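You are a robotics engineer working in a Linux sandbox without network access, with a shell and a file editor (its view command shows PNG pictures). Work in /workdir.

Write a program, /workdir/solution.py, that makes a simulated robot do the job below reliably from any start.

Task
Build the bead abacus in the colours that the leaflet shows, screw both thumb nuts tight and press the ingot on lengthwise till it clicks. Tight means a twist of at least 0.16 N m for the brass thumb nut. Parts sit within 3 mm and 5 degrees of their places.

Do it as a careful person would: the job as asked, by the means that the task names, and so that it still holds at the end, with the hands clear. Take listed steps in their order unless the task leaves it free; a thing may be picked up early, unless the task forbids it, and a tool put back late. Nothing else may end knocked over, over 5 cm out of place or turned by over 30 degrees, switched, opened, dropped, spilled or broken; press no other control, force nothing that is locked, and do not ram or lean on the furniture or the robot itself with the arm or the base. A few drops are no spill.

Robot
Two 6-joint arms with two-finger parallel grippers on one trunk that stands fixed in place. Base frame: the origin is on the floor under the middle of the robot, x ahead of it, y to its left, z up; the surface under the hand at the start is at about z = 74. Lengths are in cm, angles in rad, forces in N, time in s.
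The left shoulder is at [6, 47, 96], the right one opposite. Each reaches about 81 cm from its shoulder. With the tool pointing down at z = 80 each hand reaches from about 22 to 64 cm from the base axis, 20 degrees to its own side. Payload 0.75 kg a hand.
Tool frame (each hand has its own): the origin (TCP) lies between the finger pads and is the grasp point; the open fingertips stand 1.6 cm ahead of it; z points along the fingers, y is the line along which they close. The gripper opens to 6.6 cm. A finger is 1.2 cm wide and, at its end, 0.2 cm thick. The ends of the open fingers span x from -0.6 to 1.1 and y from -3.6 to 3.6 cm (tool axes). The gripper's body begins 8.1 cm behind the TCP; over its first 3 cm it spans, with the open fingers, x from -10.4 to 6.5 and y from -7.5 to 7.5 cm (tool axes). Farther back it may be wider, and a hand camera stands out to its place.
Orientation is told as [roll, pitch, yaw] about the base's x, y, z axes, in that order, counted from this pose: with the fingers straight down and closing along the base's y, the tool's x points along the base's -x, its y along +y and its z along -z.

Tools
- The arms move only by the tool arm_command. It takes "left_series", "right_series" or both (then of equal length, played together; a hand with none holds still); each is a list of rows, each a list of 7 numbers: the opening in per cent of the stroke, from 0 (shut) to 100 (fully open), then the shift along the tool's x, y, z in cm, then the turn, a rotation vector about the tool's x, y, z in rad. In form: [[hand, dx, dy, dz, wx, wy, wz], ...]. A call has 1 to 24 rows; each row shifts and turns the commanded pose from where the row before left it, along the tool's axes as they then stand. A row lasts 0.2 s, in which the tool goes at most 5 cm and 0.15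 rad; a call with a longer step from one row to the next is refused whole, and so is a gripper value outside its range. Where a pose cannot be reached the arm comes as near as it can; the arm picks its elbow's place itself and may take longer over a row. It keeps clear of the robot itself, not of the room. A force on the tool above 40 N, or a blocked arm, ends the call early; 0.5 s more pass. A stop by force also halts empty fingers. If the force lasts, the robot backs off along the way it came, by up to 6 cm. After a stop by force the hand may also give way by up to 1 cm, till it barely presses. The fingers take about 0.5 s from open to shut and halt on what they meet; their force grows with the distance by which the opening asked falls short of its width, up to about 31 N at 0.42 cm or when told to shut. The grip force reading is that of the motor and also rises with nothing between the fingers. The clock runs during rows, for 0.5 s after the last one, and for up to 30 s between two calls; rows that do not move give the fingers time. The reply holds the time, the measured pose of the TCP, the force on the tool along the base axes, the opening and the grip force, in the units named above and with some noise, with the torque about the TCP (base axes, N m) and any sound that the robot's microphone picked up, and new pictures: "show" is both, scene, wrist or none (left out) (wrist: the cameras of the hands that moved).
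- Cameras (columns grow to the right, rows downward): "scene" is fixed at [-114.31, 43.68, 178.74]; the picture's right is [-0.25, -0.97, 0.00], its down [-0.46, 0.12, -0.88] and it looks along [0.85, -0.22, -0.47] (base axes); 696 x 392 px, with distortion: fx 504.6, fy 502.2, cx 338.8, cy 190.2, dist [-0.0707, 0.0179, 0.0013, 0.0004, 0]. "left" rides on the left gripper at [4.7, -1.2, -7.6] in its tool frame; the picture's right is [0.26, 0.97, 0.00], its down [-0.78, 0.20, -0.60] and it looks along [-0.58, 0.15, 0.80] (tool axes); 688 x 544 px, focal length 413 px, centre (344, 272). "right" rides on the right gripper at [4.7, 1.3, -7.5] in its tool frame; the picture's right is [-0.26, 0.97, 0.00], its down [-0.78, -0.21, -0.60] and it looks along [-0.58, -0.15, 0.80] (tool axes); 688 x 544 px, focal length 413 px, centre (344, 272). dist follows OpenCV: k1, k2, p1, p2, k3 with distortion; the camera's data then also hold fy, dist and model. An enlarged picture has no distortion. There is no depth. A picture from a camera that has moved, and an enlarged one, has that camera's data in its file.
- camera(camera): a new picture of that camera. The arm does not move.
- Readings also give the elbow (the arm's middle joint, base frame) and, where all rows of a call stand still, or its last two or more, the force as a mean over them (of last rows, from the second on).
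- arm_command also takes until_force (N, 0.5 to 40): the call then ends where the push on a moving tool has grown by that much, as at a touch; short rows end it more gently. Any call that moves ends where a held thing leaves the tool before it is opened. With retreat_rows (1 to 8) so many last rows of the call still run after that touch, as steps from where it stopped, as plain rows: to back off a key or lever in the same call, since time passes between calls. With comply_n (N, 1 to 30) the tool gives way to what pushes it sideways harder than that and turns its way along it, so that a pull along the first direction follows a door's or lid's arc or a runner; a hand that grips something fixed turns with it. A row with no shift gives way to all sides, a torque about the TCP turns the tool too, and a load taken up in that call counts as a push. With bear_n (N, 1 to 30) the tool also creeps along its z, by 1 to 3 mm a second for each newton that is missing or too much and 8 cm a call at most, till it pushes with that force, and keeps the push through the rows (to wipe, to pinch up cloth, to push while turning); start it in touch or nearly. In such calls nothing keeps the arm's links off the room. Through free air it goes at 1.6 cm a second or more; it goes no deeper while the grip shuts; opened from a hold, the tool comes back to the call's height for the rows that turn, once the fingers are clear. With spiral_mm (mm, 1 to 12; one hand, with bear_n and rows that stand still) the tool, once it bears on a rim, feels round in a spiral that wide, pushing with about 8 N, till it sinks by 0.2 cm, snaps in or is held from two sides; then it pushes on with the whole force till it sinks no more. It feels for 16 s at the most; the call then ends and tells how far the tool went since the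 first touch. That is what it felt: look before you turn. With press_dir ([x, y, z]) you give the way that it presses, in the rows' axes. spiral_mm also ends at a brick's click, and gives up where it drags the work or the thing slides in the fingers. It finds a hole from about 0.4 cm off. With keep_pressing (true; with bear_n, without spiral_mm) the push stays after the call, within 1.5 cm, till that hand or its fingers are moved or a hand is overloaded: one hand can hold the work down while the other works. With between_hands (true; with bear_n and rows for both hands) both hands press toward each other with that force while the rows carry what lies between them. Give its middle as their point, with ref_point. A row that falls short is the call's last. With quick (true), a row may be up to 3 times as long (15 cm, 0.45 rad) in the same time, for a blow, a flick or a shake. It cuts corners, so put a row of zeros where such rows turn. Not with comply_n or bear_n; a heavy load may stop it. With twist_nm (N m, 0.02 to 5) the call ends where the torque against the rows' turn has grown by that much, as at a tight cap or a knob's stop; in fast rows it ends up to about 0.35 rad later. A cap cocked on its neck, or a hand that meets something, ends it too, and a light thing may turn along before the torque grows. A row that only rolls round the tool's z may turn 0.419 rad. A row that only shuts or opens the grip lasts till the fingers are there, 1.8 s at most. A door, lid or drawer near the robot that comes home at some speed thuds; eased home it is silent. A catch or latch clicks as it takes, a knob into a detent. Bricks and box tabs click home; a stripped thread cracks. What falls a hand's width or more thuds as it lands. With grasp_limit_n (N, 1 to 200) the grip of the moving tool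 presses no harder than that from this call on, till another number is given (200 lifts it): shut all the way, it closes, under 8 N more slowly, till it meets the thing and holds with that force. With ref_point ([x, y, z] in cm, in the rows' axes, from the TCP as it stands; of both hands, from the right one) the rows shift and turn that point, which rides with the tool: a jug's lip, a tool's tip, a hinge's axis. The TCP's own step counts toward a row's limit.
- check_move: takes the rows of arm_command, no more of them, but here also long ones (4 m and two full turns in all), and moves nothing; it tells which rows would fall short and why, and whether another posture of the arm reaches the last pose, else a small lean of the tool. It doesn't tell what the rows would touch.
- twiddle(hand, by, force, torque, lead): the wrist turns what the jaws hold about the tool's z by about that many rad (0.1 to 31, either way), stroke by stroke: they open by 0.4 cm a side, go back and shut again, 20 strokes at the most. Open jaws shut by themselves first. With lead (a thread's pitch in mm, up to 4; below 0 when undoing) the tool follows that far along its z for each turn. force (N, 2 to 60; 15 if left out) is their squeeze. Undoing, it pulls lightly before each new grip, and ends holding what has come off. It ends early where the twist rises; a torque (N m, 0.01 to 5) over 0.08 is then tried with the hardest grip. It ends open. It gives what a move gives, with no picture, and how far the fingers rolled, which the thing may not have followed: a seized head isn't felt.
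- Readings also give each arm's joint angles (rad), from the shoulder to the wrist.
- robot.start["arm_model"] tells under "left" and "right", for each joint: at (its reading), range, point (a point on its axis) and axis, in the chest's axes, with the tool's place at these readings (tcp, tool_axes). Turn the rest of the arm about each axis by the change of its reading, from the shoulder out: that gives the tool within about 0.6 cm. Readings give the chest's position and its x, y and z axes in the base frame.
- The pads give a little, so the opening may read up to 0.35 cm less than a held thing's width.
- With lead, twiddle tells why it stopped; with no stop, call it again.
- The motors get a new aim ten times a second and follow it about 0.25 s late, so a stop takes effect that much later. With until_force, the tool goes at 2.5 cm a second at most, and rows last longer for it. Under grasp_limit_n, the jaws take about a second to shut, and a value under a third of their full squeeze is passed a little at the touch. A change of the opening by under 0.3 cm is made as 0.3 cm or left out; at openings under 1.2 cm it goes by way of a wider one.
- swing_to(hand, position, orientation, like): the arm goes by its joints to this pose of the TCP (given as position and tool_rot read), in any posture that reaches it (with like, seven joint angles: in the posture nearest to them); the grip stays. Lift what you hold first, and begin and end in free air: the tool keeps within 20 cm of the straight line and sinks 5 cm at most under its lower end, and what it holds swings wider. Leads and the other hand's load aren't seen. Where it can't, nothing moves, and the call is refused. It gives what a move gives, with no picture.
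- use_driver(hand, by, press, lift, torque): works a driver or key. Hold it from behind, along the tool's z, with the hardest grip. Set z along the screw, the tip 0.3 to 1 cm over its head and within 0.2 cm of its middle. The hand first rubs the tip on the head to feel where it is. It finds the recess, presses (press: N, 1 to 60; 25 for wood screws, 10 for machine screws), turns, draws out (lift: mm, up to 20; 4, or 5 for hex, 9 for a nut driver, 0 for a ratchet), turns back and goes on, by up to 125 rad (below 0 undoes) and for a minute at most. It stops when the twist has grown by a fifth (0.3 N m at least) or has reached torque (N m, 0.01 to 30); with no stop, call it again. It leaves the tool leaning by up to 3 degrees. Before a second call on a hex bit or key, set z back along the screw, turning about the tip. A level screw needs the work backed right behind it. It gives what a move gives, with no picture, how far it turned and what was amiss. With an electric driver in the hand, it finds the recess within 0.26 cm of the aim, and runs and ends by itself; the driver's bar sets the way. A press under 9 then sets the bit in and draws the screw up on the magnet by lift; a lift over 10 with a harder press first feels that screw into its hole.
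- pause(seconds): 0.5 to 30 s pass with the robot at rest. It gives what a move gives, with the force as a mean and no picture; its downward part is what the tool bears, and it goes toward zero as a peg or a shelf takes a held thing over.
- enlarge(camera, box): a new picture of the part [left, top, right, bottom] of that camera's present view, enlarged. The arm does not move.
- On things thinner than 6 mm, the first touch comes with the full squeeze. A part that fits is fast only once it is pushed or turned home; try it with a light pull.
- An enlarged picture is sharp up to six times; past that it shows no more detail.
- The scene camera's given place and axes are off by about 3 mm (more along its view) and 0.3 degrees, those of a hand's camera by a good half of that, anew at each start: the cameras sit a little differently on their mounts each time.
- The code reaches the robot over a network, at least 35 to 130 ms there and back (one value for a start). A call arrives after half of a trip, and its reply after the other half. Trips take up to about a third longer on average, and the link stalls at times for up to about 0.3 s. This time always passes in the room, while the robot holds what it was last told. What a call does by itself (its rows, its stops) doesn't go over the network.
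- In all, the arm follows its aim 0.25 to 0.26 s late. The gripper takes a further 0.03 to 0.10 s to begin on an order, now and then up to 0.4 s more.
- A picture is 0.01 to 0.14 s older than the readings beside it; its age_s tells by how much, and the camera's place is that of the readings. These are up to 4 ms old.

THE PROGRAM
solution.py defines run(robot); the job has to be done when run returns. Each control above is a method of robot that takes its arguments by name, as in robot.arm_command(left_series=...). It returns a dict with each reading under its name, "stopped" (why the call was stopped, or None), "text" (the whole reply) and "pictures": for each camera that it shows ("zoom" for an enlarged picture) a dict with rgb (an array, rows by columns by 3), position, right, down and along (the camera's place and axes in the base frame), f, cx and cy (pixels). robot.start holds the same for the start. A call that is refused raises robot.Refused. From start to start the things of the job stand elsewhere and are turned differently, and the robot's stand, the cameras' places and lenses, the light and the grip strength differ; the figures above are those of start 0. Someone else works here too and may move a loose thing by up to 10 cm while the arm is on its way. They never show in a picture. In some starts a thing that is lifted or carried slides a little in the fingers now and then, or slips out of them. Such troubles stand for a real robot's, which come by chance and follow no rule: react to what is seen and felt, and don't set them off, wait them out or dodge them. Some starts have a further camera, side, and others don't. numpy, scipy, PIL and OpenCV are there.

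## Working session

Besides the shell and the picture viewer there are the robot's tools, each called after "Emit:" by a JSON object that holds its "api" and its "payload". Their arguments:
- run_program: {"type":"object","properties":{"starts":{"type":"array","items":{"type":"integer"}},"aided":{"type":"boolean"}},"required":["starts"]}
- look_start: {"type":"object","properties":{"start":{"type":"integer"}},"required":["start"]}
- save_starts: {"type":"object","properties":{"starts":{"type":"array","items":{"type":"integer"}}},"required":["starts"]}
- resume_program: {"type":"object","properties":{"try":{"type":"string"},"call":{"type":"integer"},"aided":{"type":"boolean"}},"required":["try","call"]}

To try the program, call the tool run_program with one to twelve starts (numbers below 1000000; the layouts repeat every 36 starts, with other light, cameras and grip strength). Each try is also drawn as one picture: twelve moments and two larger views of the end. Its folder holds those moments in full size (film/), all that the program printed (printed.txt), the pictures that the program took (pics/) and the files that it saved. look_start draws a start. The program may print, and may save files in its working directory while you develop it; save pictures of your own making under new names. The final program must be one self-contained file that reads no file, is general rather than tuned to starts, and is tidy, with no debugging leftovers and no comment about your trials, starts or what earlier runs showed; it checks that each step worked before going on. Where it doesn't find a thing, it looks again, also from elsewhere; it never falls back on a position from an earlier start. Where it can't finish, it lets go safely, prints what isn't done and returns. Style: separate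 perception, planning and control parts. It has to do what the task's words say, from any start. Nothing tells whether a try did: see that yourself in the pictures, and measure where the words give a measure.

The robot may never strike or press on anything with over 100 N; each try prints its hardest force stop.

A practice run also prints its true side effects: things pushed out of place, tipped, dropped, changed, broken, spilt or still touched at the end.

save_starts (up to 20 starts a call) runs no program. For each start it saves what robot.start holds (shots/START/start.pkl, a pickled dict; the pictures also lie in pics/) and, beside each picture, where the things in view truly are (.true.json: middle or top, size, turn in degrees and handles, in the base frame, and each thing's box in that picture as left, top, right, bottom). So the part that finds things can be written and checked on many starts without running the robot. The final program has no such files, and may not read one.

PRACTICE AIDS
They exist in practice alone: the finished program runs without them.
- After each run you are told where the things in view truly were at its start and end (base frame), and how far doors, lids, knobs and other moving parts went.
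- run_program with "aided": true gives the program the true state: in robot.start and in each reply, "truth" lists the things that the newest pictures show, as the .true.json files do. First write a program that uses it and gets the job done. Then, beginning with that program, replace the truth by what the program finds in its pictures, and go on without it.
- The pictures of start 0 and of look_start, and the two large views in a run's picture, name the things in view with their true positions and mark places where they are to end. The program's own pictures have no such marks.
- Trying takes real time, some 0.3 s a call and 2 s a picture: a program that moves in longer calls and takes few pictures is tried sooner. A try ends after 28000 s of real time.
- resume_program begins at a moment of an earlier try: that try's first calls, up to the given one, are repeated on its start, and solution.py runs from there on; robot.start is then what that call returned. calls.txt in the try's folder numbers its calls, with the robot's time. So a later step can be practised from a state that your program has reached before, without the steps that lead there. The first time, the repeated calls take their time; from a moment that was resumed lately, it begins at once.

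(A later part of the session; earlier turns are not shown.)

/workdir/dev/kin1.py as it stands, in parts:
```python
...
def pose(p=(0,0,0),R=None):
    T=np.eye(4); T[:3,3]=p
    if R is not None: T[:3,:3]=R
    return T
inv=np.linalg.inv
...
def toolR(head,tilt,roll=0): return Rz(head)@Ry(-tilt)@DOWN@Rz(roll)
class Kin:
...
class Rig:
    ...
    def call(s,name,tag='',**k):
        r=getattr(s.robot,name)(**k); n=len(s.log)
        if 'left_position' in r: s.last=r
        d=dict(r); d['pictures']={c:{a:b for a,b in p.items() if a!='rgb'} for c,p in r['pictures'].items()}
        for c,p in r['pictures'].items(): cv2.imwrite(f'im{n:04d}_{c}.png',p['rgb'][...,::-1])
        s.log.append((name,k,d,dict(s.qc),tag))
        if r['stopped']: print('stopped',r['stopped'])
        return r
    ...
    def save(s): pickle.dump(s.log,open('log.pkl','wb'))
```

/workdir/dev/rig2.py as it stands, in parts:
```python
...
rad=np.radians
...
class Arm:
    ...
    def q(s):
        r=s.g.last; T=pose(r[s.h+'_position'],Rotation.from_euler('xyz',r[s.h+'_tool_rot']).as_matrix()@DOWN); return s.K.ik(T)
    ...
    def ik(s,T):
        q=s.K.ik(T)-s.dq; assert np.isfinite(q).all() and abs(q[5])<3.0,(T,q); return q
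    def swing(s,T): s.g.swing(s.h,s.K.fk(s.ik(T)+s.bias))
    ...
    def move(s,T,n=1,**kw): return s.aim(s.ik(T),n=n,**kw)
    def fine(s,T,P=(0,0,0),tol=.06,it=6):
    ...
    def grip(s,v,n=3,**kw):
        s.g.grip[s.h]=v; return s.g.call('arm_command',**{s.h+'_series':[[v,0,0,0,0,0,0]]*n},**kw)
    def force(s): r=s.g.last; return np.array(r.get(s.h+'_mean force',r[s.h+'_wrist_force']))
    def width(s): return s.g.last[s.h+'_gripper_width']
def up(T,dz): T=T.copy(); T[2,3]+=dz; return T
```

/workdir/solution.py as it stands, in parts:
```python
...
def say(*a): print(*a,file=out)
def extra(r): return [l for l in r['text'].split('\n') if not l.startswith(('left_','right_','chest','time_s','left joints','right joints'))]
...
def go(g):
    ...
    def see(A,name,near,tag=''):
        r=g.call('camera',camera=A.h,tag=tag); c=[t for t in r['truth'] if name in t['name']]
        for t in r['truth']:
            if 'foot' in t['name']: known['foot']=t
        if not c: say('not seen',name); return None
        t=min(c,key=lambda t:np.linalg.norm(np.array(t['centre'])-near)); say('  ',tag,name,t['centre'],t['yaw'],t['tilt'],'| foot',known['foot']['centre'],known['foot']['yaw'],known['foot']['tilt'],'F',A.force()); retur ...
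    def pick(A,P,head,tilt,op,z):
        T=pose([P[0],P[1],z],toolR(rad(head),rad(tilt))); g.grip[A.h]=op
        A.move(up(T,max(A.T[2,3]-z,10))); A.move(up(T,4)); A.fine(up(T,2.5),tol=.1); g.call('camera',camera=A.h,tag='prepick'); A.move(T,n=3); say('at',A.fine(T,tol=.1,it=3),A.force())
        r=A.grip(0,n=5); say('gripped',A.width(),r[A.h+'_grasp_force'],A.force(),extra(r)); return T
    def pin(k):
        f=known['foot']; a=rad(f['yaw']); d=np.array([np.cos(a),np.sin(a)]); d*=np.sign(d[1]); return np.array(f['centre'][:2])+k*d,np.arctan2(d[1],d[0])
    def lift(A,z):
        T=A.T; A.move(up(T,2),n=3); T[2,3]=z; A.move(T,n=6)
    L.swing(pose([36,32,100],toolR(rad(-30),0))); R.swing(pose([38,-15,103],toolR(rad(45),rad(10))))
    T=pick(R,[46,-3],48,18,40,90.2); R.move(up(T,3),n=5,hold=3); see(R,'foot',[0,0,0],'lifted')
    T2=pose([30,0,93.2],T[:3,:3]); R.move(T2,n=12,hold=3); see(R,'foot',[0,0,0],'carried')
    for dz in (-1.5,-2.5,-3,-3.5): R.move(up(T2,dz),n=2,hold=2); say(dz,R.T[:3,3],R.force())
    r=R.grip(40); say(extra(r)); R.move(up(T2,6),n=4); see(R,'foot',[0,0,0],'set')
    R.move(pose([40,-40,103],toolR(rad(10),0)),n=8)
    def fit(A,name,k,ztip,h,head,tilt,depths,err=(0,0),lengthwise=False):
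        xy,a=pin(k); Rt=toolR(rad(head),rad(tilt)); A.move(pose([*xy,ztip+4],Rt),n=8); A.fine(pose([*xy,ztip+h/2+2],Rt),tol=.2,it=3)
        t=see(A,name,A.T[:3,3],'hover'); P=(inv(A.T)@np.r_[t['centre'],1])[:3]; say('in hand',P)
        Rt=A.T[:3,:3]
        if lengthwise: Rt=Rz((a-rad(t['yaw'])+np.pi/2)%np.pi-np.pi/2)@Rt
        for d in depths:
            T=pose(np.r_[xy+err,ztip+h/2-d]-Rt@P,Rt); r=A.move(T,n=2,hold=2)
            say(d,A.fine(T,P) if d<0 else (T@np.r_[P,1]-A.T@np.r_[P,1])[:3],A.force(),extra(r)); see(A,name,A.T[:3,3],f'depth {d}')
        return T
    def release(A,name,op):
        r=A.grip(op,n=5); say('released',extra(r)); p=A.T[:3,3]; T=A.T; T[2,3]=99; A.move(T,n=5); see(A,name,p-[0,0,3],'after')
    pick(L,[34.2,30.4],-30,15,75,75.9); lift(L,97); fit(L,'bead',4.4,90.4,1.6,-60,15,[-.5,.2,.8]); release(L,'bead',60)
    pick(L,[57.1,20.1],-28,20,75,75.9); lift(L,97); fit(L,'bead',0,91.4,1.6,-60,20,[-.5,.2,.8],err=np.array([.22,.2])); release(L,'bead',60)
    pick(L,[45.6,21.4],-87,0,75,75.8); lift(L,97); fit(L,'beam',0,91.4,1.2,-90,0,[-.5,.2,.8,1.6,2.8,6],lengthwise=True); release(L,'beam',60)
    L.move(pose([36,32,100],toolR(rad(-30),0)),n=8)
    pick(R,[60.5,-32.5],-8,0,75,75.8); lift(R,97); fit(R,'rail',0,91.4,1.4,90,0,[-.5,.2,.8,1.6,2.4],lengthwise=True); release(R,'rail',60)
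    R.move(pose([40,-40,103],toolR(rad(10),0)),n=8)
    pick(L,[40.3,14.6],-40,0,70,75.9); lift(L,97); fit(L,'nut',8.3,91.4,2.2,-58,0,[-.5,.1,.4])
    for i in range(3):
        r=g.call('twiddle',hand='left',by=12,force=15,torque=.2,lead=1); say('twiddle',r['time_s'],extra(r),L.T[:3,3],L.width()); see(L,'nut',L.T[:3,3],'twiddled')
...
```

View /workdir/tmp/m1.png

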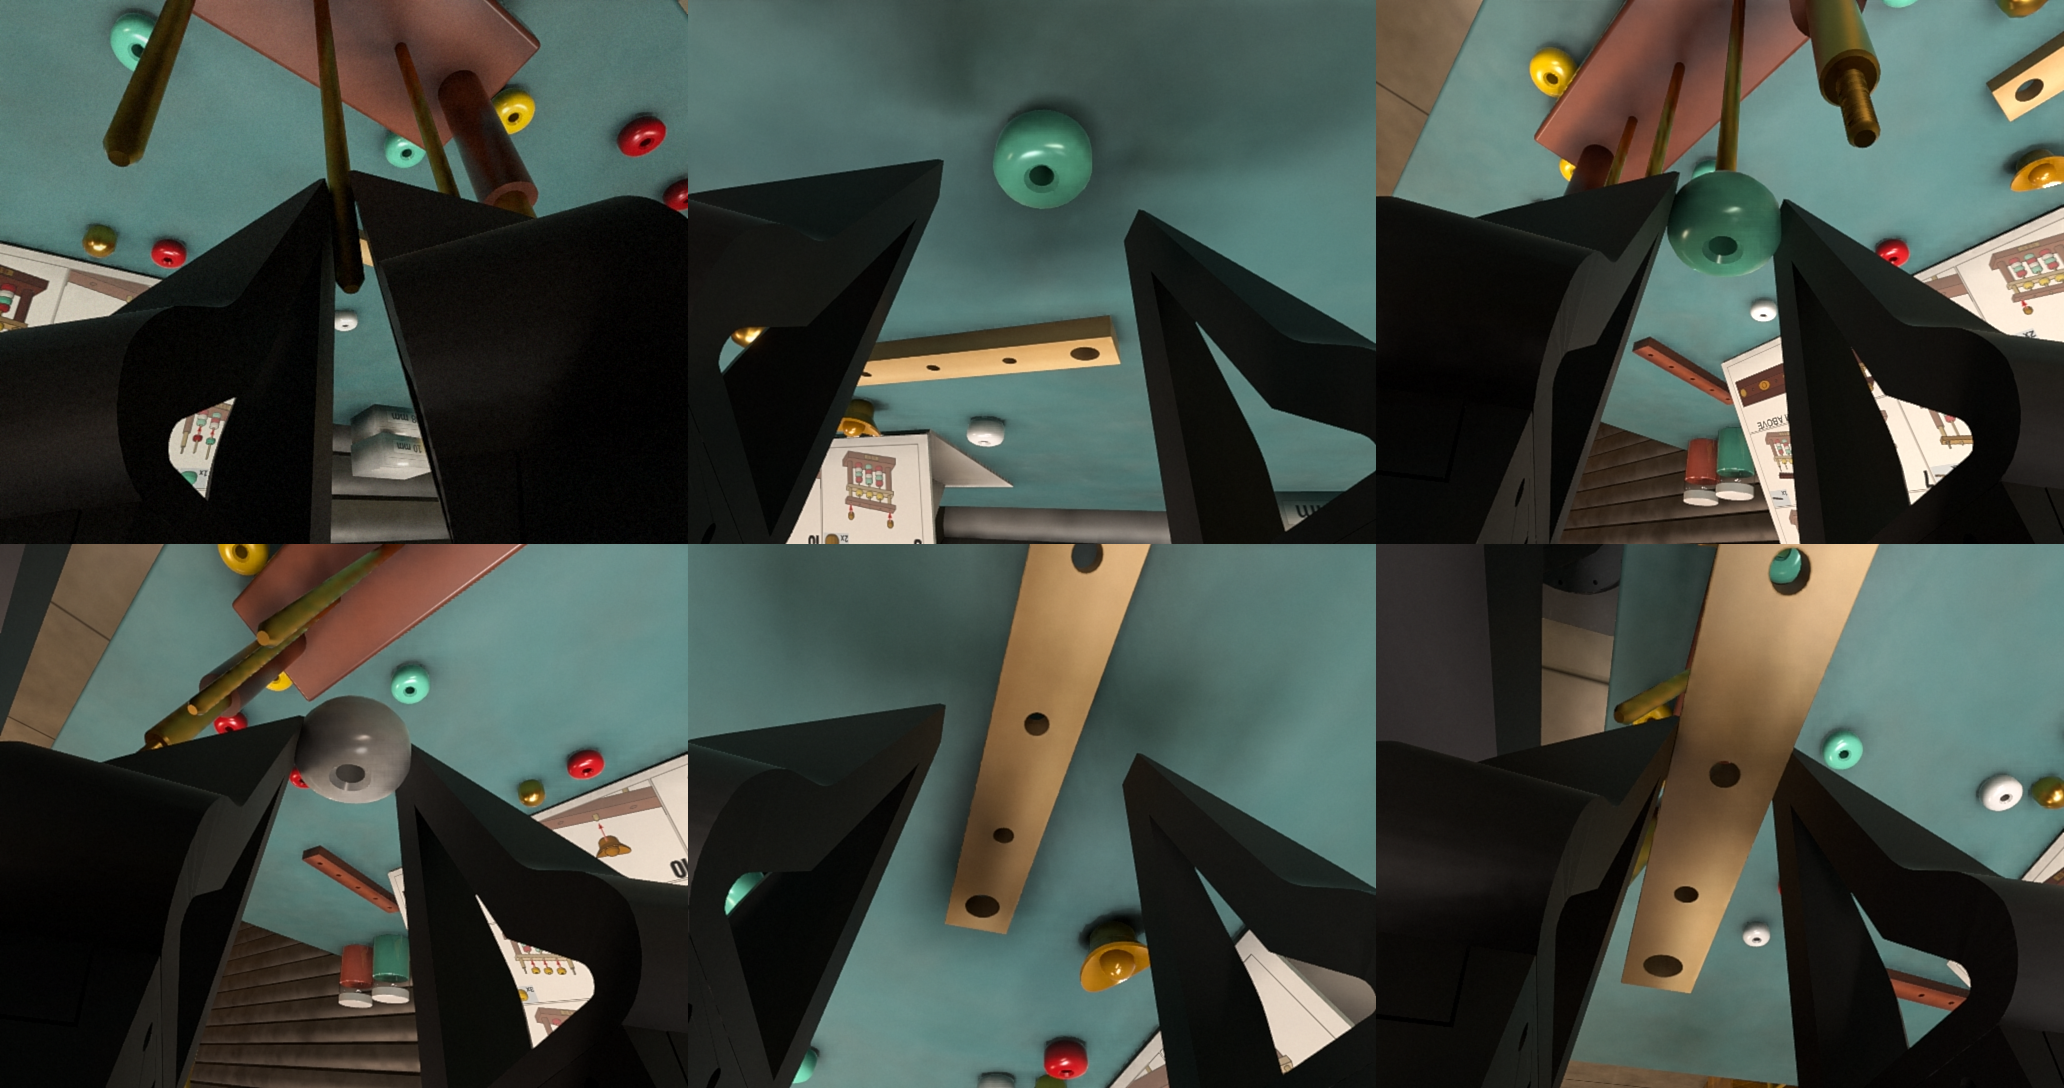

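```bash
cd /workdir; python3 - <<'E'
s=open('solution.py').read()
i=s.index("    L.swing(pose([36,32,100]"); j=s.index("    def fit(A"); k=s.index("    pick(L,[34.2,30.4]")
s=s[:i]+s[j:k]+'''    L.swing(pose([36,32,100],toolR(rad(-30),0))); R.swing(pose([40,-40,103],toolR(rad(10),0)))
    homeL=lambda:L.move(pose([36,32,100],toolR(rad(-30),0)),n=8); homeR=lambda:R.move(pose([40,-40,103],toolR(rad(10),0)),n=8)
    see(L,'foot',[0,0,0]); known.setdefault('foot',dict(centre=[46,-3,82.7],yaw=-90,tilt=0))
    pick(L,[31.9,3.7],-59,20,75,75.9); lift(L,97); fit(L,'bead',4.4,90.4,1.6,-50,20,[-.5,.2,.8]); release(L,'bead',60); homeL()
    pick(R,[25.9,-6.8],64,15,70,75.9); lift(R,97); fit(R,'bead',-4.4,90.4,1.6,45,15,[-.5,.2,.8],err=np.array([.25,.2])); release(R,'bead',60)
    T=pick(R,[46,-3],48,18,40,90.2); R.move(up(T,3),n=5,hold=3); see(R,'foot',[0,0,0],'lifted')
    T2=pose([29.3,0.8,93.2],T[:3,:3]); R.move(T2,n=12,hold=3); see(R,'foot',[0,0,0],'carried')
    for dz in (-1.5,-2.5,-3,-3.3): R.move(up(T2,dz),n=2,hold=2); say(dz,R.T[:3,3],R.force())
    r=R.grip(40); say(extra(r)); R.move(up(T2,6),n=4); see(R,'foot',[0,0,0],'set'); homeR()
    pick(L,[45.6,21.4],-87,0,75,75.8); lift(L,97); fit(L,'beam',0,91.4,1.2,-90,0,[-.5,.2,.8,1.6,2.8,4,6],lengthwise=True); release(L,'beam',60); homeL()
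    pick(R,[60.5,-32.5],-8,10,75,75.8); lift(R,97); fit(R,'rail',0,91.4,1.4,90,10,[-.5,.2,.8,1.6,2.4],lengthwise=True); release(R,'rail',60); homeR()
    pick(L,[40.3,14.6],-40,0,70,75.9); lift(L,97); fit(L,'nut',8.3,91.4,2.2,-58,0,[-.5,.1,.4])
    for i in range(3):
        r=g.call('twiddle',hand='left',by=12,force=15,torque=.2,lead=1); say('twiddle',r['time_s'],extra(r),L.T[:3,3],L.width()); see(L,'nut',L.T[:3,3],'twiddled')
    T=L.T; T[2,3]=99; g.grip['left']=60; g.call('arm_command',left_series=[[60,0,0,0,0,0,0]]*2+[[60,0,0,-2,0,0,0]]*3); L.swing(T); see(L,'nut',L.T[:3,3],'left')
    pick(L,[52.5,11.9],66,0,70,76.2)
'''
s=s.replace("A.move(up(T,max(A.T[2,3]-z,10)));","A.move(up(T,20));").replace("        if not c: say(","        known.setdefault('foot',dict(centre=[46,-3,82.7],yaw=-90,tilt=0))\n        if not c: say(").replace("    pick(L,[52.5,11.9],66,0,70,76.2)\n","")
open('solution.py','w').write(s)
E
python3 - <<'E'
import sys; sys.path.insert(0,'/workdir/dev')
from rig2 import *
for h,p,hd,t in (('left',[31.9,3.7,97],-59,20),('left',[46,1.4,99],-50,20),('right',[46,-7.4,99],45,15),('right',[46,-3,110],48,18),('right',[46,-3,99],48,18),('right',[60.5,-32.5,97],-8,10),('right',[29.3,.8,99],90,10),('left',[29.3,.8,99],-90,0)):
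    print(h,p,Kin(h).ik(pose(p,toolR(rad(hd),rad(t)))))
E
```

```text
left [31.9, 3.7, 97] [ 1.03  0.3   1.51 -0.    0.98  0.  ]
left [46, 1.4, 99] [ 0.85  0.7   0.78  0.01  1.31 -0.03]
right [46, -7.4, 99] [ 0.78  0.57  1.    0.    1.31 -0.01]
right [46, -3, 110] [0.83  nan  nan  nan  nan  nan]
right [46, -3, 99] [ 0.83  0.67  0.82  0.    1.33 -0.01]
right [60.5, -32.5, 97] [ 0.29  0.67  0.88 -0.07  1.44  0.43]
right [29.3, 0.8, 99] [ 1.09  0.52  1.06  0.08  1.4  -0.49]
left [29.3, 0.8, 99] [ 1.1   0.6   0.92 -0.    1.62 -0.47]/workdir/dev/kin1.py:22: RuntimeWarning: invalid value encountered in arccos
  psi=np.arccos(d[2]/D); al=np.arccos((l1*l1+D*D-l2*l2)/(2*l1*D)); be=np.arccos((l2*l2+D*D-l1*l1)/(2*l2*D))
```

```bash
cd /workdir; sed -i 's/A.move(up(T,20));/A.move(up(T,97-z));/' solution.py
```

```text
(no output)
```

Emit:
{"api": "run_program", "payload": {"starts": [23], "aided": true}}

```text
start 23: the program ran to its end; ended at 392 s after 191 calls; force stops 0; side effects: none; picture: runs/011_start23/film.png
truly, at the start (base frame, cm): abacus foot middle [46.0, -3.0, 82.7], turned -90.0 degrees; abacus bead middle [54.2, -14.1, 74.8], turned -56.0 degrees; abacus bead middle [38.5, -27.3, 74.8], turned -162.0 degrees; abacus bead middle [57.1, 20.1, 74.8], turned 84.0 degrees; abacus bead middle [34.2, 30.4, 74.8], turned -42.0 degrees; abacus bead middle [31.2, -19.3, 74.8], turned 120.0 degrees; abacus bead middle [38.0, -5.6, 74.8], turned -122.0 degrees; abacus bead middle [39.7, -19.8, 74.8], turned 164.0 degrees; abacus bead middle [30.7, -12.1, 74.8], turned 91.0 degrees; abacus beam middle [45.6, 21.4, 74.6], turned -87.0 degrees; abacus top rail middle [60.5, -32.5, 74.7], turned -8.0 degrees; brass thumb nut middle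 [40.3, 14.6, 75.1], turned -90.0 degrees; brass thumb nut middle [55.3, -4.8, 75.1], turned 177.0 degrees; lucky ingot middle [52.5, 11.9, 75.2], turned 66.0 degrees; leaflet middle [69.1, -5.7, 87.3], turned -86.0 degrees
truly, at the end (base frame, cm): abacus foot middle [34.2, 1.8, 82.7], turned -56.0 degrees; abacus bead middle [31.8, 5.4, 77.2], turned 88.0 degrees; abacus bead middle [26.5, 24.5, 74.8], turned 168.0 degrees; abacus bead middle [27.5, 33.7, 74.8], turned 149.0 degrees; abacus bead middle [38.5, -27.3, 74.8], turned -162.0 degrees; abacus bead middle [39.7, -19.8, 74.8], turned 164.0 degrees; abacus bead middle [30.2, 14.8, 74.8], turned -94.0 degrees; abacus bead middle [30.7, -12.1, 74.8], turned 91.0 degrees; abacus beam middle [34.2, 1.8, 85.2], turned -56.0 degrees; abacus top rail middle [34.2, 1.7, 89.9], turned 124.0 degrees; brass thumb nut middle [29.6, 8.7, 92.1], turned 54.0 degrees; leaflet middle [69.1, -5.7, 87.3], turned -86.0 degrees
stopped the grip shut on nothing
```

```bash
cd /workdir; cat runs/011_start23/out.txt | sed 's/| foot/|/; s/  */ /g' | cut -c1-330
```

```text
 foot [46.0, -3.0, 82.7] -90.0 0 | [46.0, -3.0, 82.7] -90.0 0 F [ 4. -3.4 1.7]
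at (1, array([0.04, 0.03, 0.16])) [ 0.5 -1.7 1.6]
gripped 2.71 32.8 [ 0.44 -0.74 2.97] []
 hover bead [46.0, 1.2, 92.1] 55.0 0 | [46.0, -3.0, 82.7] -90.0 0 F [-2.8 1.5 1.3]
in hand [0.27 0.01 0.85]
-0.5 (5, array([ 0.01, 0.14, -0.49])) [-2. 0.4 -2. ] []
 depth -0.5 bead [46.0, 1.2, 92.2] 55.0 1 | [46.0, -3.0, 82.7] -90.0 0 F [-2. 0.4 -2. ]
0.2 [-0.17 0.06 -0.41] [ 0.43 -0.47 2.13] []
 depth 0.2 bead [46.2, 1.3, 91.4] 54.0 1 | [46.0, -3.0, 82.7] -90.0 0 F [ 0.43 -0.47 2.13]
0.8 [0.04 0.02 0.12] [-0.17 -0.07 1.4 ] []
 depth 0.8 bead [45.9, 1.4, 90.3] 55.0 0 | [46.0, -3.0, 82.7] -90.0 0 F [-0.17 -0.07 1.4 ]
released ['heard: thud']
 after bead [54.5, 0.3, 74.8] -81.0 0 | [46.0, -3.0, 82.7] -90.0 0 F [ 0.5 -0.3 -2.6]
at (0, array([-0.03, 0.03, -0.1 ])) [-0.7 -3.3 2. ]
gripped 2.61 32.9 [-1.36 -3.72 2.33] []
 hover bead [45.9, -7.4, 91.8] -113.0 1 | [46.0, -3.0, 82.7] -90.0 0 F [ 4.4 3.9 -0.2]
in hand [0.27 0.11 1.14]
-0.5 (5, array([0.14, 0.04, 0.14])) [ 0.3 0.2 -2.5] []
 depth -0.5 bead [46.1, -7.2, 91.6] -113.0 1 | [46.0, -3.0, 82.7] -90.0 0 F [ 0.3 0.2 -2.5]
0.2 [-0.03 0.04 -0.04] [0.43 1.08 3.59] []
 depth 0.2 bead [46.2, -7.2, 91.1] -113.0 1 | [46.0, -3.0, 82.7] -90.0 0 F [0.43 1.08 3.59]
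0.8 [-0.19 0.18 -0.08] [-1.33 -2.02 4.09] []
 depth 0.8 bead [46.4, -7.3, 90.5] -113.0 2 | [46.2, -3.0, 82.8] -90.0 1 F [-1.33 -2.02 4.09]
released ['heard: thud']
 after bead [46.0, 1.3, 77.2] 55.0 0 | [46.0, -3.0, 82.7] -90.0 0 F [ 0.7 0.3 -2.1]
at (2, array([0.09, 0.04, 0.29])) [-0.1 0.5 2. ]
gripped 0.56 33.1 [-2.59 -2.38 0.28] []
 lifted foot [45.9, -3.1, 84.6] -89.0 1 | [45.9, -3.1, 84.6] -89.0 1 F [ 1.03 0.75 -8.43]
 carried foot [29.2, 1.2, 86.2] -89.0 2 | [29.2, 1.2, 86.2] -89.0 2 F [ 4.27 8.5 -5.33]
-1.5 [29.25 0.85 92.26] [ 0.23 0.05 -3.01]
-2.5 [29.35 0.8 90.53] [ 0.12 -1.56 -3.41]
-3 [29.24 0.98 90.34] [ 0.01 -0.12 -2.43]
-3.3 [29.54 1. 90.22] [-0.41 0.37 -2.82]
[]
 set foot [29.8, 1.6, 82.7] -89.0 0 | [29.8, 1.6, 82.7] -89.0 0 F [ 0.7 0.2 -3. ]
at (2, array([-0.13, 0.13, -0.19])) [ 1.9 -1.3 -3.1]
gripped 2.64 33.3 [ 1.51 -0.93 -0.48] []
 hover beam [29.7, 1.8, 92.2] -90.0 1 | [29.8, 1.6, 82.7] -89.0 0 F [-2.6 5.1 -0.1]
in hand [ 0.2 -0.04 1.52]
-0.5 (1, array([-0.01, 0.01, -0.13])) [-2.3 3.9 -1.2] []
 depth -0.5 beam [29.9, 1.6, 92.7] -89.0 1 | [29.8, 1.6, 82.7] -89.0 0 F [-2.3 3.9 -1.2]
0.2 [-0.01 0.01 0.17] [ 0.37 -1.8 1.1 ] []
 depth 0.2 beam [29.8, 1.6, 91.7] -90.0 1 | [29.8, 1.6, 82.7] -89.0 0 F [ 0.37 -1.8 1.1 ]
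0.8 [-0. -0.01 0.08] [-1.36 2.69 0.43] []
 depth 0.8 beam [29.8, 1.6, 91.2] -89.0 1 | [29.8, 1.6, 82.7] -89.0 0 F [-1.36 2.69 0.43]
1.6 [-0.01 0.05 0.07] [ 0.3 -1.23 1.43] []
 depth 1.6 beam [29.9, 1.6, 90.4] -89.0 1 | [29.8, 1.6, 82.7] -89.0 0 F [ 0.3 -1.23 1.43]
2.8 [ 0.02 -0.03 -0.09] [-1.54 1.42 1.32] []
 depth 2.8 beam [29.8, 1.7, 89.3] -89.0 1 | [29.8, 1.6, 82.7] -89.0 0 F [-1.54 1.42 1.32]
4 [-0.02 -0.03 -0.09] [-0.77 -0.74 2.47] []
 depth 4 beam [29.8, 1.7, 88.2] -89.0 1 | [29.8, 1.6, 82.7] -89.0 0 F [-0.77 -0.74 2.47]
6 [-0.02 -0.02 -0.01] [-0.9 -0.72 1.89] []
 depth 6 beam [29.9, 1.7, 86.1] -89.0 1 | [29.8, 1.6, 82.7] -89.0 0 F [-0.9 -0.72 1.89]
released []
 after beam [29.8, 1.7, 85.2] -89.0 0 | [29.8, 1.6, 82.7] -89.0 0 F [ 1.1 -0.6 -1.7]
at (2, array([-0.03, 0.14, 0.13])) [ 2. -1.5 9.5]
gripped 2.94 32.2 [-3.69 -3.12 7.06] []
 hover rail [29.7, 1.7, 92.8] 90.0 2 | [29.8, 1.6, 82.7] -89.0 0 F [ 0.9 -1.6 0.9]
in hand [0.05 0.11 1.15]
-0.5 (2, array([-0.06, -0.01, 0.2 ])) [1.3 2.7 1.3] []
 depth -0.5 rail [29.9, 1.6, 92.4] 91.0 1 | [29.8, 1.6, 82.7] -89.0 0 F [1.3 2.7 1.3]
0.2 [-0.02 -0.09 -0.13] [0.84 0.77 1.3 ] []
 depth 0.2 rail [29.8, 1.7, 92.0] 91.0 2 | [29.8, 1.6, 82.7] -89.0 0 F [0.84 0.77 1.3 ]
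0.8 [ 0.03 -0.07 -0.17] [ 0.61 -0.2 1.29] []
 depth 0.8 rail [29.8, 1.7, 91.5] 92.0 2 | [29.8, 1.6, 82.7] -89.0 0 F [ 0.61 -0.2 1.29]
1.6 [-0.01 0.03 0.04] [0.18 1.07 1.2 ] []
 depth 1.6 rail [29.8, 1.5, 90.5] 92.0 1 | [29.8, 1.6, 82.7] -89.0 0 F [0.18 1.07 1.2 ]
2.4 [-0.04 -0.07 -0.2 ] [0.62 0.1 3.04] []
 depth 2.4 rail [29.8, 1.6, 89.9] 92.0 2 | [29.8, 1.6, 82.7] -89.0 0 F [0.62 0.1 3.04]
released []
 after rail [29.9, 1.6, 89.9] 92.0 0 | [29.8, 1.6, 82.7] -89.0 0 F [-0.1 1.5 -2.1]
at (1, array([ 0.04, -0.02, 0.03])) [-3.9 3.3 1.7]
gripped 2.24 33.2 [-2.58 2.99 1.36] []
 hover nut [29.8, 9.9, 93.6] -108.0 1 | [29.8, 1.6, 82.7] -89.0 0 F [-0.7 0.3 0.3]
in hand [-0.06 -0.02 0.88]
-0.5 (0, array([ 0.03, -0.02, 0.02])) [ 0.74 -0.32 1.63] []
 depth -0.5 nut [29.6, 10.0, 93.0] -108.0 1 | [29.8, 1.6, 82.7] -89.0 0 F [ 0.74 -0.32 1.63]
0.1 [ 0.13 0.18 -0.12] [ 0.59 -0.07 1.4 ] []
 depth 0.1 nut [29.6, 9.8, 92.5] -113.0 1 | [29.7, 1.6, 82.7] -89.0 0 F [ 0.59 -0.07 1.4 ]
0.4 [ 0.1 0.05 -0.2 ] [-0.37 1.25 6.81] []
 depth 0.4 nut [29.5, 9.9, 92.3] -114.0 0 | [29.7, 1.6, 82.7] -89.0 0 F [-0.37 1.25 6.81]
twiddle 275.1 ['fingers rolled: 2.827', 'strokes: 4'] [29.07 9.18 91.71] 6.57
 twiddled nut [29.3, 8.9, 92.2] 75.0 0 | [33.7, 1.8, 82.7] -58.0 0 F [-0.32 0.1 1.11]
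twiddle 326.0 ['fingers rolled: 0.0', 'strokes: 0', 'stopped: the grip shut on nothing'] [29.04 8.54 92.25] 2.18
 twiddled nut [29.2, 8.9, 92.2] 76.0 0 | [33.9, 2.1, 82.7] -56.0 0 F [-1.12 2.12 -0.08]
twiddle 389.6 ['fingers rolled: 6.144', 'strokes: 4'] [29.24 8.43 92.49] 6.6
 twiddled nut [29.6, 8.7, 92.1] 54.0 0 | [34.2, 1.8, 82.7] -56.0 0 F [ 0.93 -0.46 0.92]
 left nut [29.6, 8.7, 92.1] 54.0 0 | [34.2, 1.8, 82.7] -56.0 0 F [ 0. 1.2 -2.4]
```

```bash
cd /workdir; cp solution.py tmp/phys1.py; tail -14 runs/011_start23/calls.txt | cut -c1-200; python3 - <<'E'
import pickle
L=pickle.load(open('runs/011_start23/log.pkl','rb'))
for i,e in enumerate(L):
    if i>176: print(i,e[0],e[4],e[2].get('time_s'),e[2].get('left_position'),e[2].get('left_moment'),e[2].get('left_joint angles'))
print([e[2]['text'] for e in L if e[0]=='twiddle'][0][-500:])
E
```

```text
178 198.8 s camera
179 200.2 s arm_command
180 200.3 s camera
181 201.7 s arm_command
182 201.8 s camera
183 275.1 s twiddle
184 275.2 s camera
185 326.0 s twiddle
186 326.1 s camera
187 389.6 s twiddle
188 389.6 s camera
189 391.4 s arm_command
190 392.2 s swing_to
191 392.3 s camera
177 camera depth -0.5 None None None None
178 arm_command  200.2 [29.11, 9.87, 93.64] [0.12, -0.02, 0.02] [0.984, 0.311, 0.0, 1.571, 0.07, 1.246, -0.021]
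179 camera depth 0.1 None None None None
180 arm_command  201.7 [29.15, 9.99, 93.43] [0.14, 0.0, -0.11] [0.979, 0.314, 0.0, 1.573, 0.075, 1.246, -0.012]
181 camera depth 0.4 None None None None
182 twiddle  275.1 [28.69, 9.28, 91.96] [-0.08, -0.01, -0.03] [1.004, 0.347, 0.0, 1.573, 0.061, 1.222, -3.061]
183 camera twiddled None None None None
184 twiddle  326.0 [28.66, 8.65, 92.49] [-0.09, -0.15, 0.01] [1.012, 0.356, 0.0, 1.541, 0.058, 1.241, 1.894]
185 camera twiddled None None None None
186 twiddle  389.6 [28.86, 8.54, 92.73] [0.13, 0.0, -0.01] [1.012, 0.358, 0.0, 1.527, 0.054, 1.251, -2.34]
187 camera twiddled None None None None
188 arm_command  391.4 [28.63, 8.74, 97.81] [-0.06, 0.0, 0.07] [1.012, 0.321, 0.0, 1.414, 0.056, 1.422, -2.34]
189 swing_to  392.2 [28.71, 8.7, 98.65] [-0.02, 0.02, 0.05] [1.012, 0.319, 0.0, 1.386, 0.054, 1.452, -2.34]
190 camera left None None None None
lbow: [14.5, 33.72, 122.19]
right_position: [39.33, -39.86, 103.36]
right_tool_rot: [0.038, -0.014, 0.204]
right_wrist_force: [0.7, -0.3, -0.4]
right_mean force: [0.43, 0.08, 0.0]
right_moment: [0.04, 0.01, 0.03]
right_gripper_width: 3.96
right_grasp_force: 0.0
right_joint angles: [0.188, -0.066, 0.0, 1.737, 0.038, 1.457, -0.021]
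right_elbow: [9.9, -46.29, 126.31]
chest position: [-0.01, -0.01, 96.0]
chest axes: [[1.0, 0.0, 0.0], [0.0, 1.0, 0.0], [0.0, 0.0, 1.0]]
fingers rolled: 2.827
strokes: 4
```

```bash
cd /workdir; cat > solution.py <<'E'
import sys; sys.path.insert(0,'/workdir/dev')
from rig2 import *
out=open('out.txt','w',buffering=1)
def say(*a): print(*a,file=out)
def extra(r): return [l for l in r['text'].split('\n') if not l.startswith(('left_','right_','chest','time_s','left joints','right joints'))]
def run(robot):
    g=Rig(robot)
    try: go(g)
    finally: g.save()
def go(g):
    L=Arm(g,'left',[1.38,1.17,-1.4,-4.07,0.97,0.39])
    old=pickle.load(open('/workdir/runs/011_start23/log.pkl','rb')); g.qc=dict(old[180][3]); g.grip['left']=0; g.last=old[180][2]
    def see(tag):
        r=g.call('camera',camera='left',tag=tag); T=inv(L.T)
        for t in r['truth']:
            if 'nut' in t['name'] and t['centre'][2]>80: say('  ',tag,'nut',t['centre'],t['yaw'],t['tilt'],'in tool',(T@np.r_[t['centre'],1])[:3],[(f['centre'],f['yaw'],f['tilt']) for f in r['truth'] if 'foot' in f['name']],'tool',L.T[:3,3],L.T[:3,2])
    def roll(w,n,**kw):
        r=g.call('arm_command',left_series=[[g.grip['left'],0,0,0,0,0,w/n]]*n+[[g.grip['left'],0,0,0,0,0,0]]*2,**kw); g.qc['left']=g.qc['left']-[0,0,0,0,0,w]
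        say('roll %.2f t %.1f'%(w,r['time_s']),'lag %.3f'%(L.q[5]-g.qc['left'][5]),'M',r['left_moment'],'F',L.force(),'w',L.width(),extra(r)); return r
    see('start')
    roll(2.7,8); see('s0')
    for k in range(9):
        L.grip(60); roll(-5.4,14); L.grip(0,n=4); 
        for j in range(3):
            r=roll(1.8,6,twist_nm=.25)
            if r['stopped']: break
        see('s%d'%(k+1))
        if r['stopped']: break
    for j in range(8): roll(.03,1)
    see('end')
    for j in range(4): roll(-.05,1)
    L.grip(60); roll(0.001,1); see('open')
E
```

```text
(no output)
```

Emit:
{"api": "resume_program", "payload": {"try": "011_start23", "call": 181, "aided": true}}

```text
start 23: the program ran to its end; ended at 312 s after 67 calls; force stops 0; side effects: none; picture: runs/012_start23/film.png
truly, at the start (base frame, cm): abacus foot middle [46.0, -3.0, 82.7], turned -90.0 degrees; abacus bead middle [54.2, -14.1, 74.8], turned -56.0 degrees; abacus bead middle [38.5, -27.3, 74.8], turned -162.0 degrees; abacus bead middle [57.1, 20.1, 74.8], turned 84.0 degrees; abacus bead middle [34.2, 30.4, 74.8], turned -42.0 degrees; abacus bead middle [31.2, -19.3, 74.8], turned 120.0 degrees; abacus bead middle [38.0, -5.6, 74.8], turned -122.0 degrees; abacus bead middle [39.7, -19.8, 74.8], turned 164.0 degrees; abacus bead middle [30.7, -12.1, 74.8], turned 91.0 degrees; abacus beam middle [45.6, 21.4, 74.6], turned -87.0 degrees; abacus top rail middle [60.5, -32.5, 74.7], turned -8.0 degrees; brass thumb nut middle [40.3, 14.6, 75.1], turned -90.0 degrees; brass thumb nut middle [55.3, -4.8, 75.1], turned 177.0 degrees; lucky ingot middle [52.5, 11.9, 75.2], turned 66.0 degrees; leaflet middle [69.1, -5.7, 87.3], turned -86.0 degrees
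truly, at the end (base frame, cm): abacus foot middle [31.1, 1.0, 82.7], turned -78.0 degrees; abacus bead middle [30.2, 5.3, 77.2], turned 69.0 degrees; abacus bead middle [38.5, -27.3, 74.8], turned -162.0 degrees; abacus bead middle [35.7, 10.7, 74.8], turned -165.0 degrees; abacus bead middle [39.7, -19.8, 74.8], turned 164.0 degrees; abacus bead middle [30.2, 14.8, 74.8], turned -94.0 degrees; abacus bead middle [32.0, -3.3, 77.2], turned -112.0 degrees; abacus beam middle [31.1, 0.9, 85.2], turned -79.0 degrees; abacus top rail middle [31.1, 1.0, 89.9], turned 102.0 degrees; brass thumb nut middle [29.4, 9.1, 91.7], turned -124.0 degrees; brass thumb nut middle [55.3, -4.8, 75.1], turned 177.0 degrees; leaflet middle [69.1, -5.7, 87.3], turned -86.0 degrees
stopped stopped in row 7 (left hand): the held thing left the tool; the commanded pose is now the measured one
```

```bash
cd /workdir; cat runs/012*/out.txt | sed 's/  */ /g' | cut -c1-250
```

```text
 start nut [29.5, 9.9, 92.3] -114.0 0 in tool [ 0.01 -0.04 0.88] [([29.7, 1.6, 82.7], -89.0, 0)] tool [29.55 9.91 93.18] [-0.01 0. -1. ]
roll 2.70 t 204.3 lag 0.005 M [0.17, -0.08, 0.09] F [ 0.69 -1.57 3.96] w 2.21 []
 s0 nut [29.5, 9.9, 92.3] 92.0 0 in tool [-0.28 0.02 0.82] [([29.8, 1.6, 82.7], -88.0, 0)] tool [29.75 9.78 93.12] [-0. -0.01 -1. ]
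roll -5.40 t 209.6 lag -0.009 M [0.06, -0.01, -0.05] F [-0.71 0.9 0.61] w 3.89 []
roll 1.80 t 213.3 lag 0.011 M [0.1, 0.06, 0.11] F [0.04 0.04 0.5 ] w 2.28 []
roll 1.80 t 215.4 lag 0.009 M [-0.01, -0.18, 0.07] F [-1.01 0.3 1.59] w 2.28 []
roll 1.80 t 217.6 lag -0.000 M [0.25, -0.13, 0.01] F [-0.25 1.2 3.38] w 2.28 []
 s1 nut [29.7, 10.3, 92.2] 142.0 0 in tool [ 0.05 -0.09 0.47] [([30.6, 2.0, 82.7], -83.0, 0)] tool [29.61 10.24 92.67] [-0.01 0.01 -1. ]
roll -5.40 t 222.8 lag -0.003 M [-0.06, 0.05, -0.02] F [-0.1 0.14 0.4 ] w 3.96 []
roll 1.80 t 226.7 lag 0.007 M [0.18, -0.09, 0.08] F [-1.36 1.84 0.35] w 2.28 []
roll 1.80 t 228.8 lag 0.004 M [0.0, -0.16, 0.06] F [-0.32 0.85 1.31] w 2.28 []
roll 1.80 t 231.0 lag 0.005 M [0.27, -0.01, 0.05] F [0.23 0.07 0.78] w 2.28 []
 s2 nut [29.5, 10.3, 92.1] -167.0 0 in tool [-0.22 -0.05 0.45] [([30.6, 2.1, 82.7], -82.0, 0)] tool [29.67 10.14 92.55] [-0.01 0.01 -1. ]
roll -5.40 t 236.2 lag -0.006 M [0.02, 0.06, -0.08] F [0.64 0. 0.74] w 3.99 []
roll 1.80 t 239.9 lag 0.005 M [-0.13, -0.06, 0.11] F [-0.38 3.03 0.53] w 2.15 []
roll 1.80 t 242.1 lag 0.003 M [0.07, -0.14, 0.12] F [-0.23 1.7 0.71] w 2.15 []
roll 1.80 t 244.2 lag 0.006 M [0.16, 0.0, 0.09] F [ 1.07 -1.29 -0.55] w 2.15 []
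 s3 nut [29.4, 10.5, 92.0] -103.0 0 in tool [-0.46 -0.11 0.47] [([31.1, 2.3, 82.7], -78.0, 0)] tool [29.74 10.16 92.47] [-0.01 0. -1. ]
roll -5.40 t 249.5 lag -0.005 M [0.02, -0.04, -0.07] F [-0.54 1.23 -0.35] w 3.93 []
roll 1.80 t 253.2 lag 0.003 M [0.03, -0.06, 0.03] F [-0.79 2.74 0.83] w 2.15 []
roll 1.80 t 255.4 lag 0.004 M [0.05, -0.01, 0.07] F [-0.53 1.68 0.83] w 2.15 []
roll 1.80 t 257.5 lag 0.009 M [0.2, -0.11, 0.07] F [ 0.94 -2.1 0.83] w 2.15 []
 s4 nut [29.3, 10.3, 91.9] -52.0 0 in tool [-0.39 0.01 0.49] [([31.1, 2.2, 82.7], -78.0, 0)] tool [29.65 10.1 92.38] [-0.01 0. -1. ]
roll -5.40 t 262.7 lag -0.003 M [-0.09, -0.02, -0.02] F [-0.85 1.79 -0.58] w 3.93 []
roll 1.80 t 266.5 lag 0.007 M [-0.01, 0.15, 0.1] F [0.4 0.74 0.66] w 2.15 []
roll 1.80 t 268.6 lag 0.010 M [0.03, -0.03, 0.09] F [-0.65 2.35 0.28] w 2.15 []
roll 1.80 t 270.8 lag 0.008 M [0.09, -0.04, 0.1] F [ 0.03 1.11 -0.26] w 2.15 []
 s5 nut [29.5, 10.5, 91.8] -6.0 0 in tool [-0.28 -0.06 0.54] [([31.1, 2.3, 82.7], -78.0, 0)] tool [29.72 10.3 92.34] [-0.01 0.01 -1. ]
roll -5.40 t 276.0 lag -0.011 M [-0.02, -0.07, -0.09] F [ 0.53 -0.08 -0.57] w 3.93 []
roll 1.80 t 279.7 lag 0.005 M [-0.05, -0.01, 0.16] F [-1.4 3.39 -0.01] w 2.18 []
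roll 1.80 t 281.9 lag 0.000 M [0.06, -0.13, 0.09] F [-0.88 2.11 0.47] w 2.15 []
roll 1.80 t 284.1 lag 0.004 M [-0.05, -0.19, 0.08] F [-0.63 0.62 -0.09] w 2.15 []
 s6 nut [29.4, 10.5, 91.8] 42.0 0 in tool [-0.37 -0.02 0.48] [([31.1, 2.4, 82.7], -78.0, 0)] tool [29.71 10.28 92.28] [-0.01 0.01 -1. ]
roll -5.40 t 289.3 lag -0.014 M [0.09, 0.0, -0.07] F [ 0.52 -0.25 -0.34] w 3.93 []
roll 1.80 t 293.0 lag 0.002 M [0.2, 0.01, 0.07] F [-0.27 2.79 0.9 ] w 2.21 []
roll 1.80 t 295.5 lag 0.005 M [0.11, 0.06, 0.02] F [1.3 2.4 0.6] w 0.0 ['stopped in row 7 (left hand): the held thing left the tool; the commanded pose is now the measured one']
roll 0.03 t 296.7 lag 0.009 M [0.06, 0.0, 0.04] F [ 0.86 -0.8 0.32] w 0.0 []
roll 0.03 t 297.9 lag 0.012 M [0.07, 0.05, 0.08] F [ 1.24 -1.2 0.48] w 0.0 []
roll 0.03 t 299.1 lag 0.009 M [0.06, 0.01, 0.06] F [ 0.87 -0.7 0.24] w 0.0 []
roll 0.03 t 300.2 lag 0.006 M [0.08, 0.0, 0.07] F [ 1.07 -1.01 0.67] w 0.0 []
roll 0.03 t 301.4 lag 0.009 M [0.01, -0.06, 0.09] F [ 0.56 -0.58 -0.35] w 0.0 []
roll 0.03 t 302.6 lag 0.008 M [-0.04, -0.05, 0.09] F [ 0.39 -0.04 -0.46] w 0.0 []
roll 0.03 t 303.7 lag 0.012 M [0.02, -0.12, 0.05] F [0.09 0.16 0.14] w 0.0 []
roll 0.03 t 304.9 lag 0.015 M [-0.03, 0.05, 0.03] F [-0.5 0.51 0.13] w 0.0 []
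roll -0.05 t 306.1 lag -0.005 M [0.08, -0.01, -0.09] F [ 0.71 -0.77 -0.03] w 0.0 []
roll -0.05 t 307.3 lag 0.006 M [0.0, -0.02, -0.02] F [ 0.48 -0.15 0.06] w 0.0 []
roll -0.05 t 308.4 lag -0.003 M [-0.03, -0.07, -0.04] F [ 0.34 -0.14 -0.13] w 0.0 []
roll -0.05 t 309.6 lag 0.005 M [0.0, 0.05, -0.1] F [-0.17 1.18 -0.25] w 0.0 []
roll 0.00 t 312.1 lag 0.005 M [0.09, 0.0, 0.0] F [ 1.06 -1.54 0.37] w 3.99 []
 open nut [29.4, 9.1, 91.7] -124.0 0 in tool [-1.75 -0.12 0.65] [([31.1, 1.0, 82.7], -78.0, 0)] tool [30.12 10.7 92.36] [-0.01 0.01 -1. ]
```

```bash
cd /workdir
python3 - <<'E'
s=open('solution.py').read()
i=s.index("    see('start')")
s=s[:i]+'''    def truth(name,near):
        r=g.call('camera',camera='left'); c=[t for t in r['truth'] if name in t['name']]; return min(c,key=lambda t:np.linalg.norm(np.array(t['centre'])-near))
    roll(2.7,8); see('s0')
    done=False
    for k in range(9):
        L.grip(60); roll(-5.4,14); t=truth('nut',L.T[:3,3]); T=L.T; T[:3,:3]=toolR(np.arctan2(-T[1,0],-T[0,0]),0); T[:3,3]=np.array(t['centre'])+[0,0,.95]
        say('fine',L.fine(T,tol=.07)); L.grip(0,n=4)
        for j in range(3):
            r=roll(1.8,9,twist_nm=.22)
            if r['stopped']: done=True; break
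        see('s%d'%(k+1))
        if done: break
    g.qc['left']=L.q
    for j in range(6): roll(.03,1)
    see('end')
    for j in range(2): roll(-.05,1)
    L.grip(60); see('open'); T=L.T; T[2,3]=99; g.call('arm_command',left_series=[[60,0,0,-2,0,0,0]]*2); L.swing(T)
    L.move(pose([38,20,97],toolR(rad(-60),0)),n=8); g.grip['left']=70
    T=pose([52.5,11.9,76.1],toolR(rad(-114),0)); L.move(up(T,10),n=8); L.move(up(T,4)); L.fine(up(T,3),tol=.1); g.call('camera',camera='left',tag='prepick'); L.move(T,n=3); say(L.fine(T,tol=.1,it=3))
    L.grip(0,n=5); say('w',L.width()); L.move(up(T,8),n=4); say(truth('ingot',0)); L.move(pose([38,10,97],toolR(rad(-90),0)),n=8)
    f=truth('foot',0); xy=np.array(f['centre'][:2]); Rt=toolR(rad(f['yaw']),0); L.move(pose([*xy,96],Rt),n=5); L.fine(pose([*xy,95],Rt),tol=.2)
    t=truth('ingot',0); say(t); P=(inv(L.T)@np.r_[t['centre'],1])[:3]; say('in hand',P)
    Rt=Rz((rad(f['yaw']-t['yaw'])+np.pi/2)%np.pi-np.pi/2)@L.T[:3,:3]
    for d in (-.5,.1,.5):
        T=pose(np.r_[xy,91.4+1.2-d]-Rt@P,Rt); r=L.move(T,n=2,hold=2)
        if d<0: L.fine(T,P)
        t=truth('ingot',0); say(d,L.force(),extra(r),t['centre'],t['yaw'],t['tilt'],L.T[:3,3])
    for i in range(10):
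        r=g.call('arm_command',left_series=[[0,0,0,.3,0,0,0]]+[[0,0,0,0,0,0,0]]*2); t=truth('ingot',0); say(i,L.force(),extra(r),t['centre'],t['yaw'],t['tilt'],L.T[:3,3],[(f['centre'],f['tilt']) for f in g.log[-1][2]['truth'] if 'foot' in f['name']])
        if 'click' in r['text'] or r['stopped']: break
    g.call('arm_command',left_series=[[0,0,0,-.3*(i+1),0,0,0]]); L.grip(60); g.call('arm_command',left_series=[[60,0,0,-2,0,0,0]]*2); say(truth('ingot',0))
'''
open('solution.py','w').write(s)
E
```

```text
(no output)
```

Emit:
{"api": "resume_program", "payload": {"try": "011_start23", "call": 181, "aided": true}}

```text
start 23: the program ran to its end; ended at 395 s after 146 calls; force stops 0; side effects: abacus foot is still touched; picture: runs/013_start23/film.png
truly, at the start (base frame, cm): abacus foot middle [46.0, -3.0, 82.7], turned -90.0 degrees; abacus bead middle [54.2, -14.1, 74.8], turned -56.0 degrees; abacus bead middle [38.5, -27.3, 74.8], turned -162.0 degrees; abacus bead middle [57.1, 20.1, 74.8], turned 84.0 degrees; abacus bead middle [34.2, 30.4, 74.8], turned -42.0 degrees; abacus bead middle [31.2, -19.3, 74.8], turned 120.0 degrees; abacus bead middle [38.0, -5.6, 74.8], turned -122.0 degrees; abacus bead middle [39.7, -19.8, 74.8], turned 164.0 degrees; abacus bead middle [30.7, -12.1, 74.8], turned 91.0 degrees; abacus beam middle [45.6, 21.4, 74.6], turned -87.0 degrees; abacus top rail middle [60.5, -32.5, 74.7], turned -8.0 degrees; brass thumb nut middle [40.3, 14.6, 75.1], turned -90.0 degrees; brass thumb nut middle [55.3, -4.8, 75.1], turned 177.0 degrees; lucky ingot middle [52.5, 11.9, 75.2], turned 66.0 degrees; leaflet middle [69.1, -5.7, 87.3], turned -86.0 degrees
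truly, at the end (base frame, cm): abacus foot middle [25.0, 6.4, 82.6], turned -142.0 degrees; abacus bead middle [38.5, -27.3, 74.8], turned -162.0 degrees; abacus bead middle [31.2, -19.3, 74.8], turned 120.0 degrees; abacus bead middle [38.0, -5.6, 74.8], turned -122.0 degrees; abacus bead middle [39.7, -19.8, 74.8], turned 164.0 degrees; abacus bead middle [30.7, -12.1, 74.8], turned 91.0 degrees; abacus beam middle [25.0, 6.4, 85.1], turned -142.0 degrees; abacus top rail middle [24.8, 6.4, 89.8], turned 38.0 degrees; lucky ingot middle [24.8, 6.4, 91.8], turned 42.0 degrees
stopped stopped in row 11 (left hand): the held thing left the tool; the commanded pose is now the measured one
```

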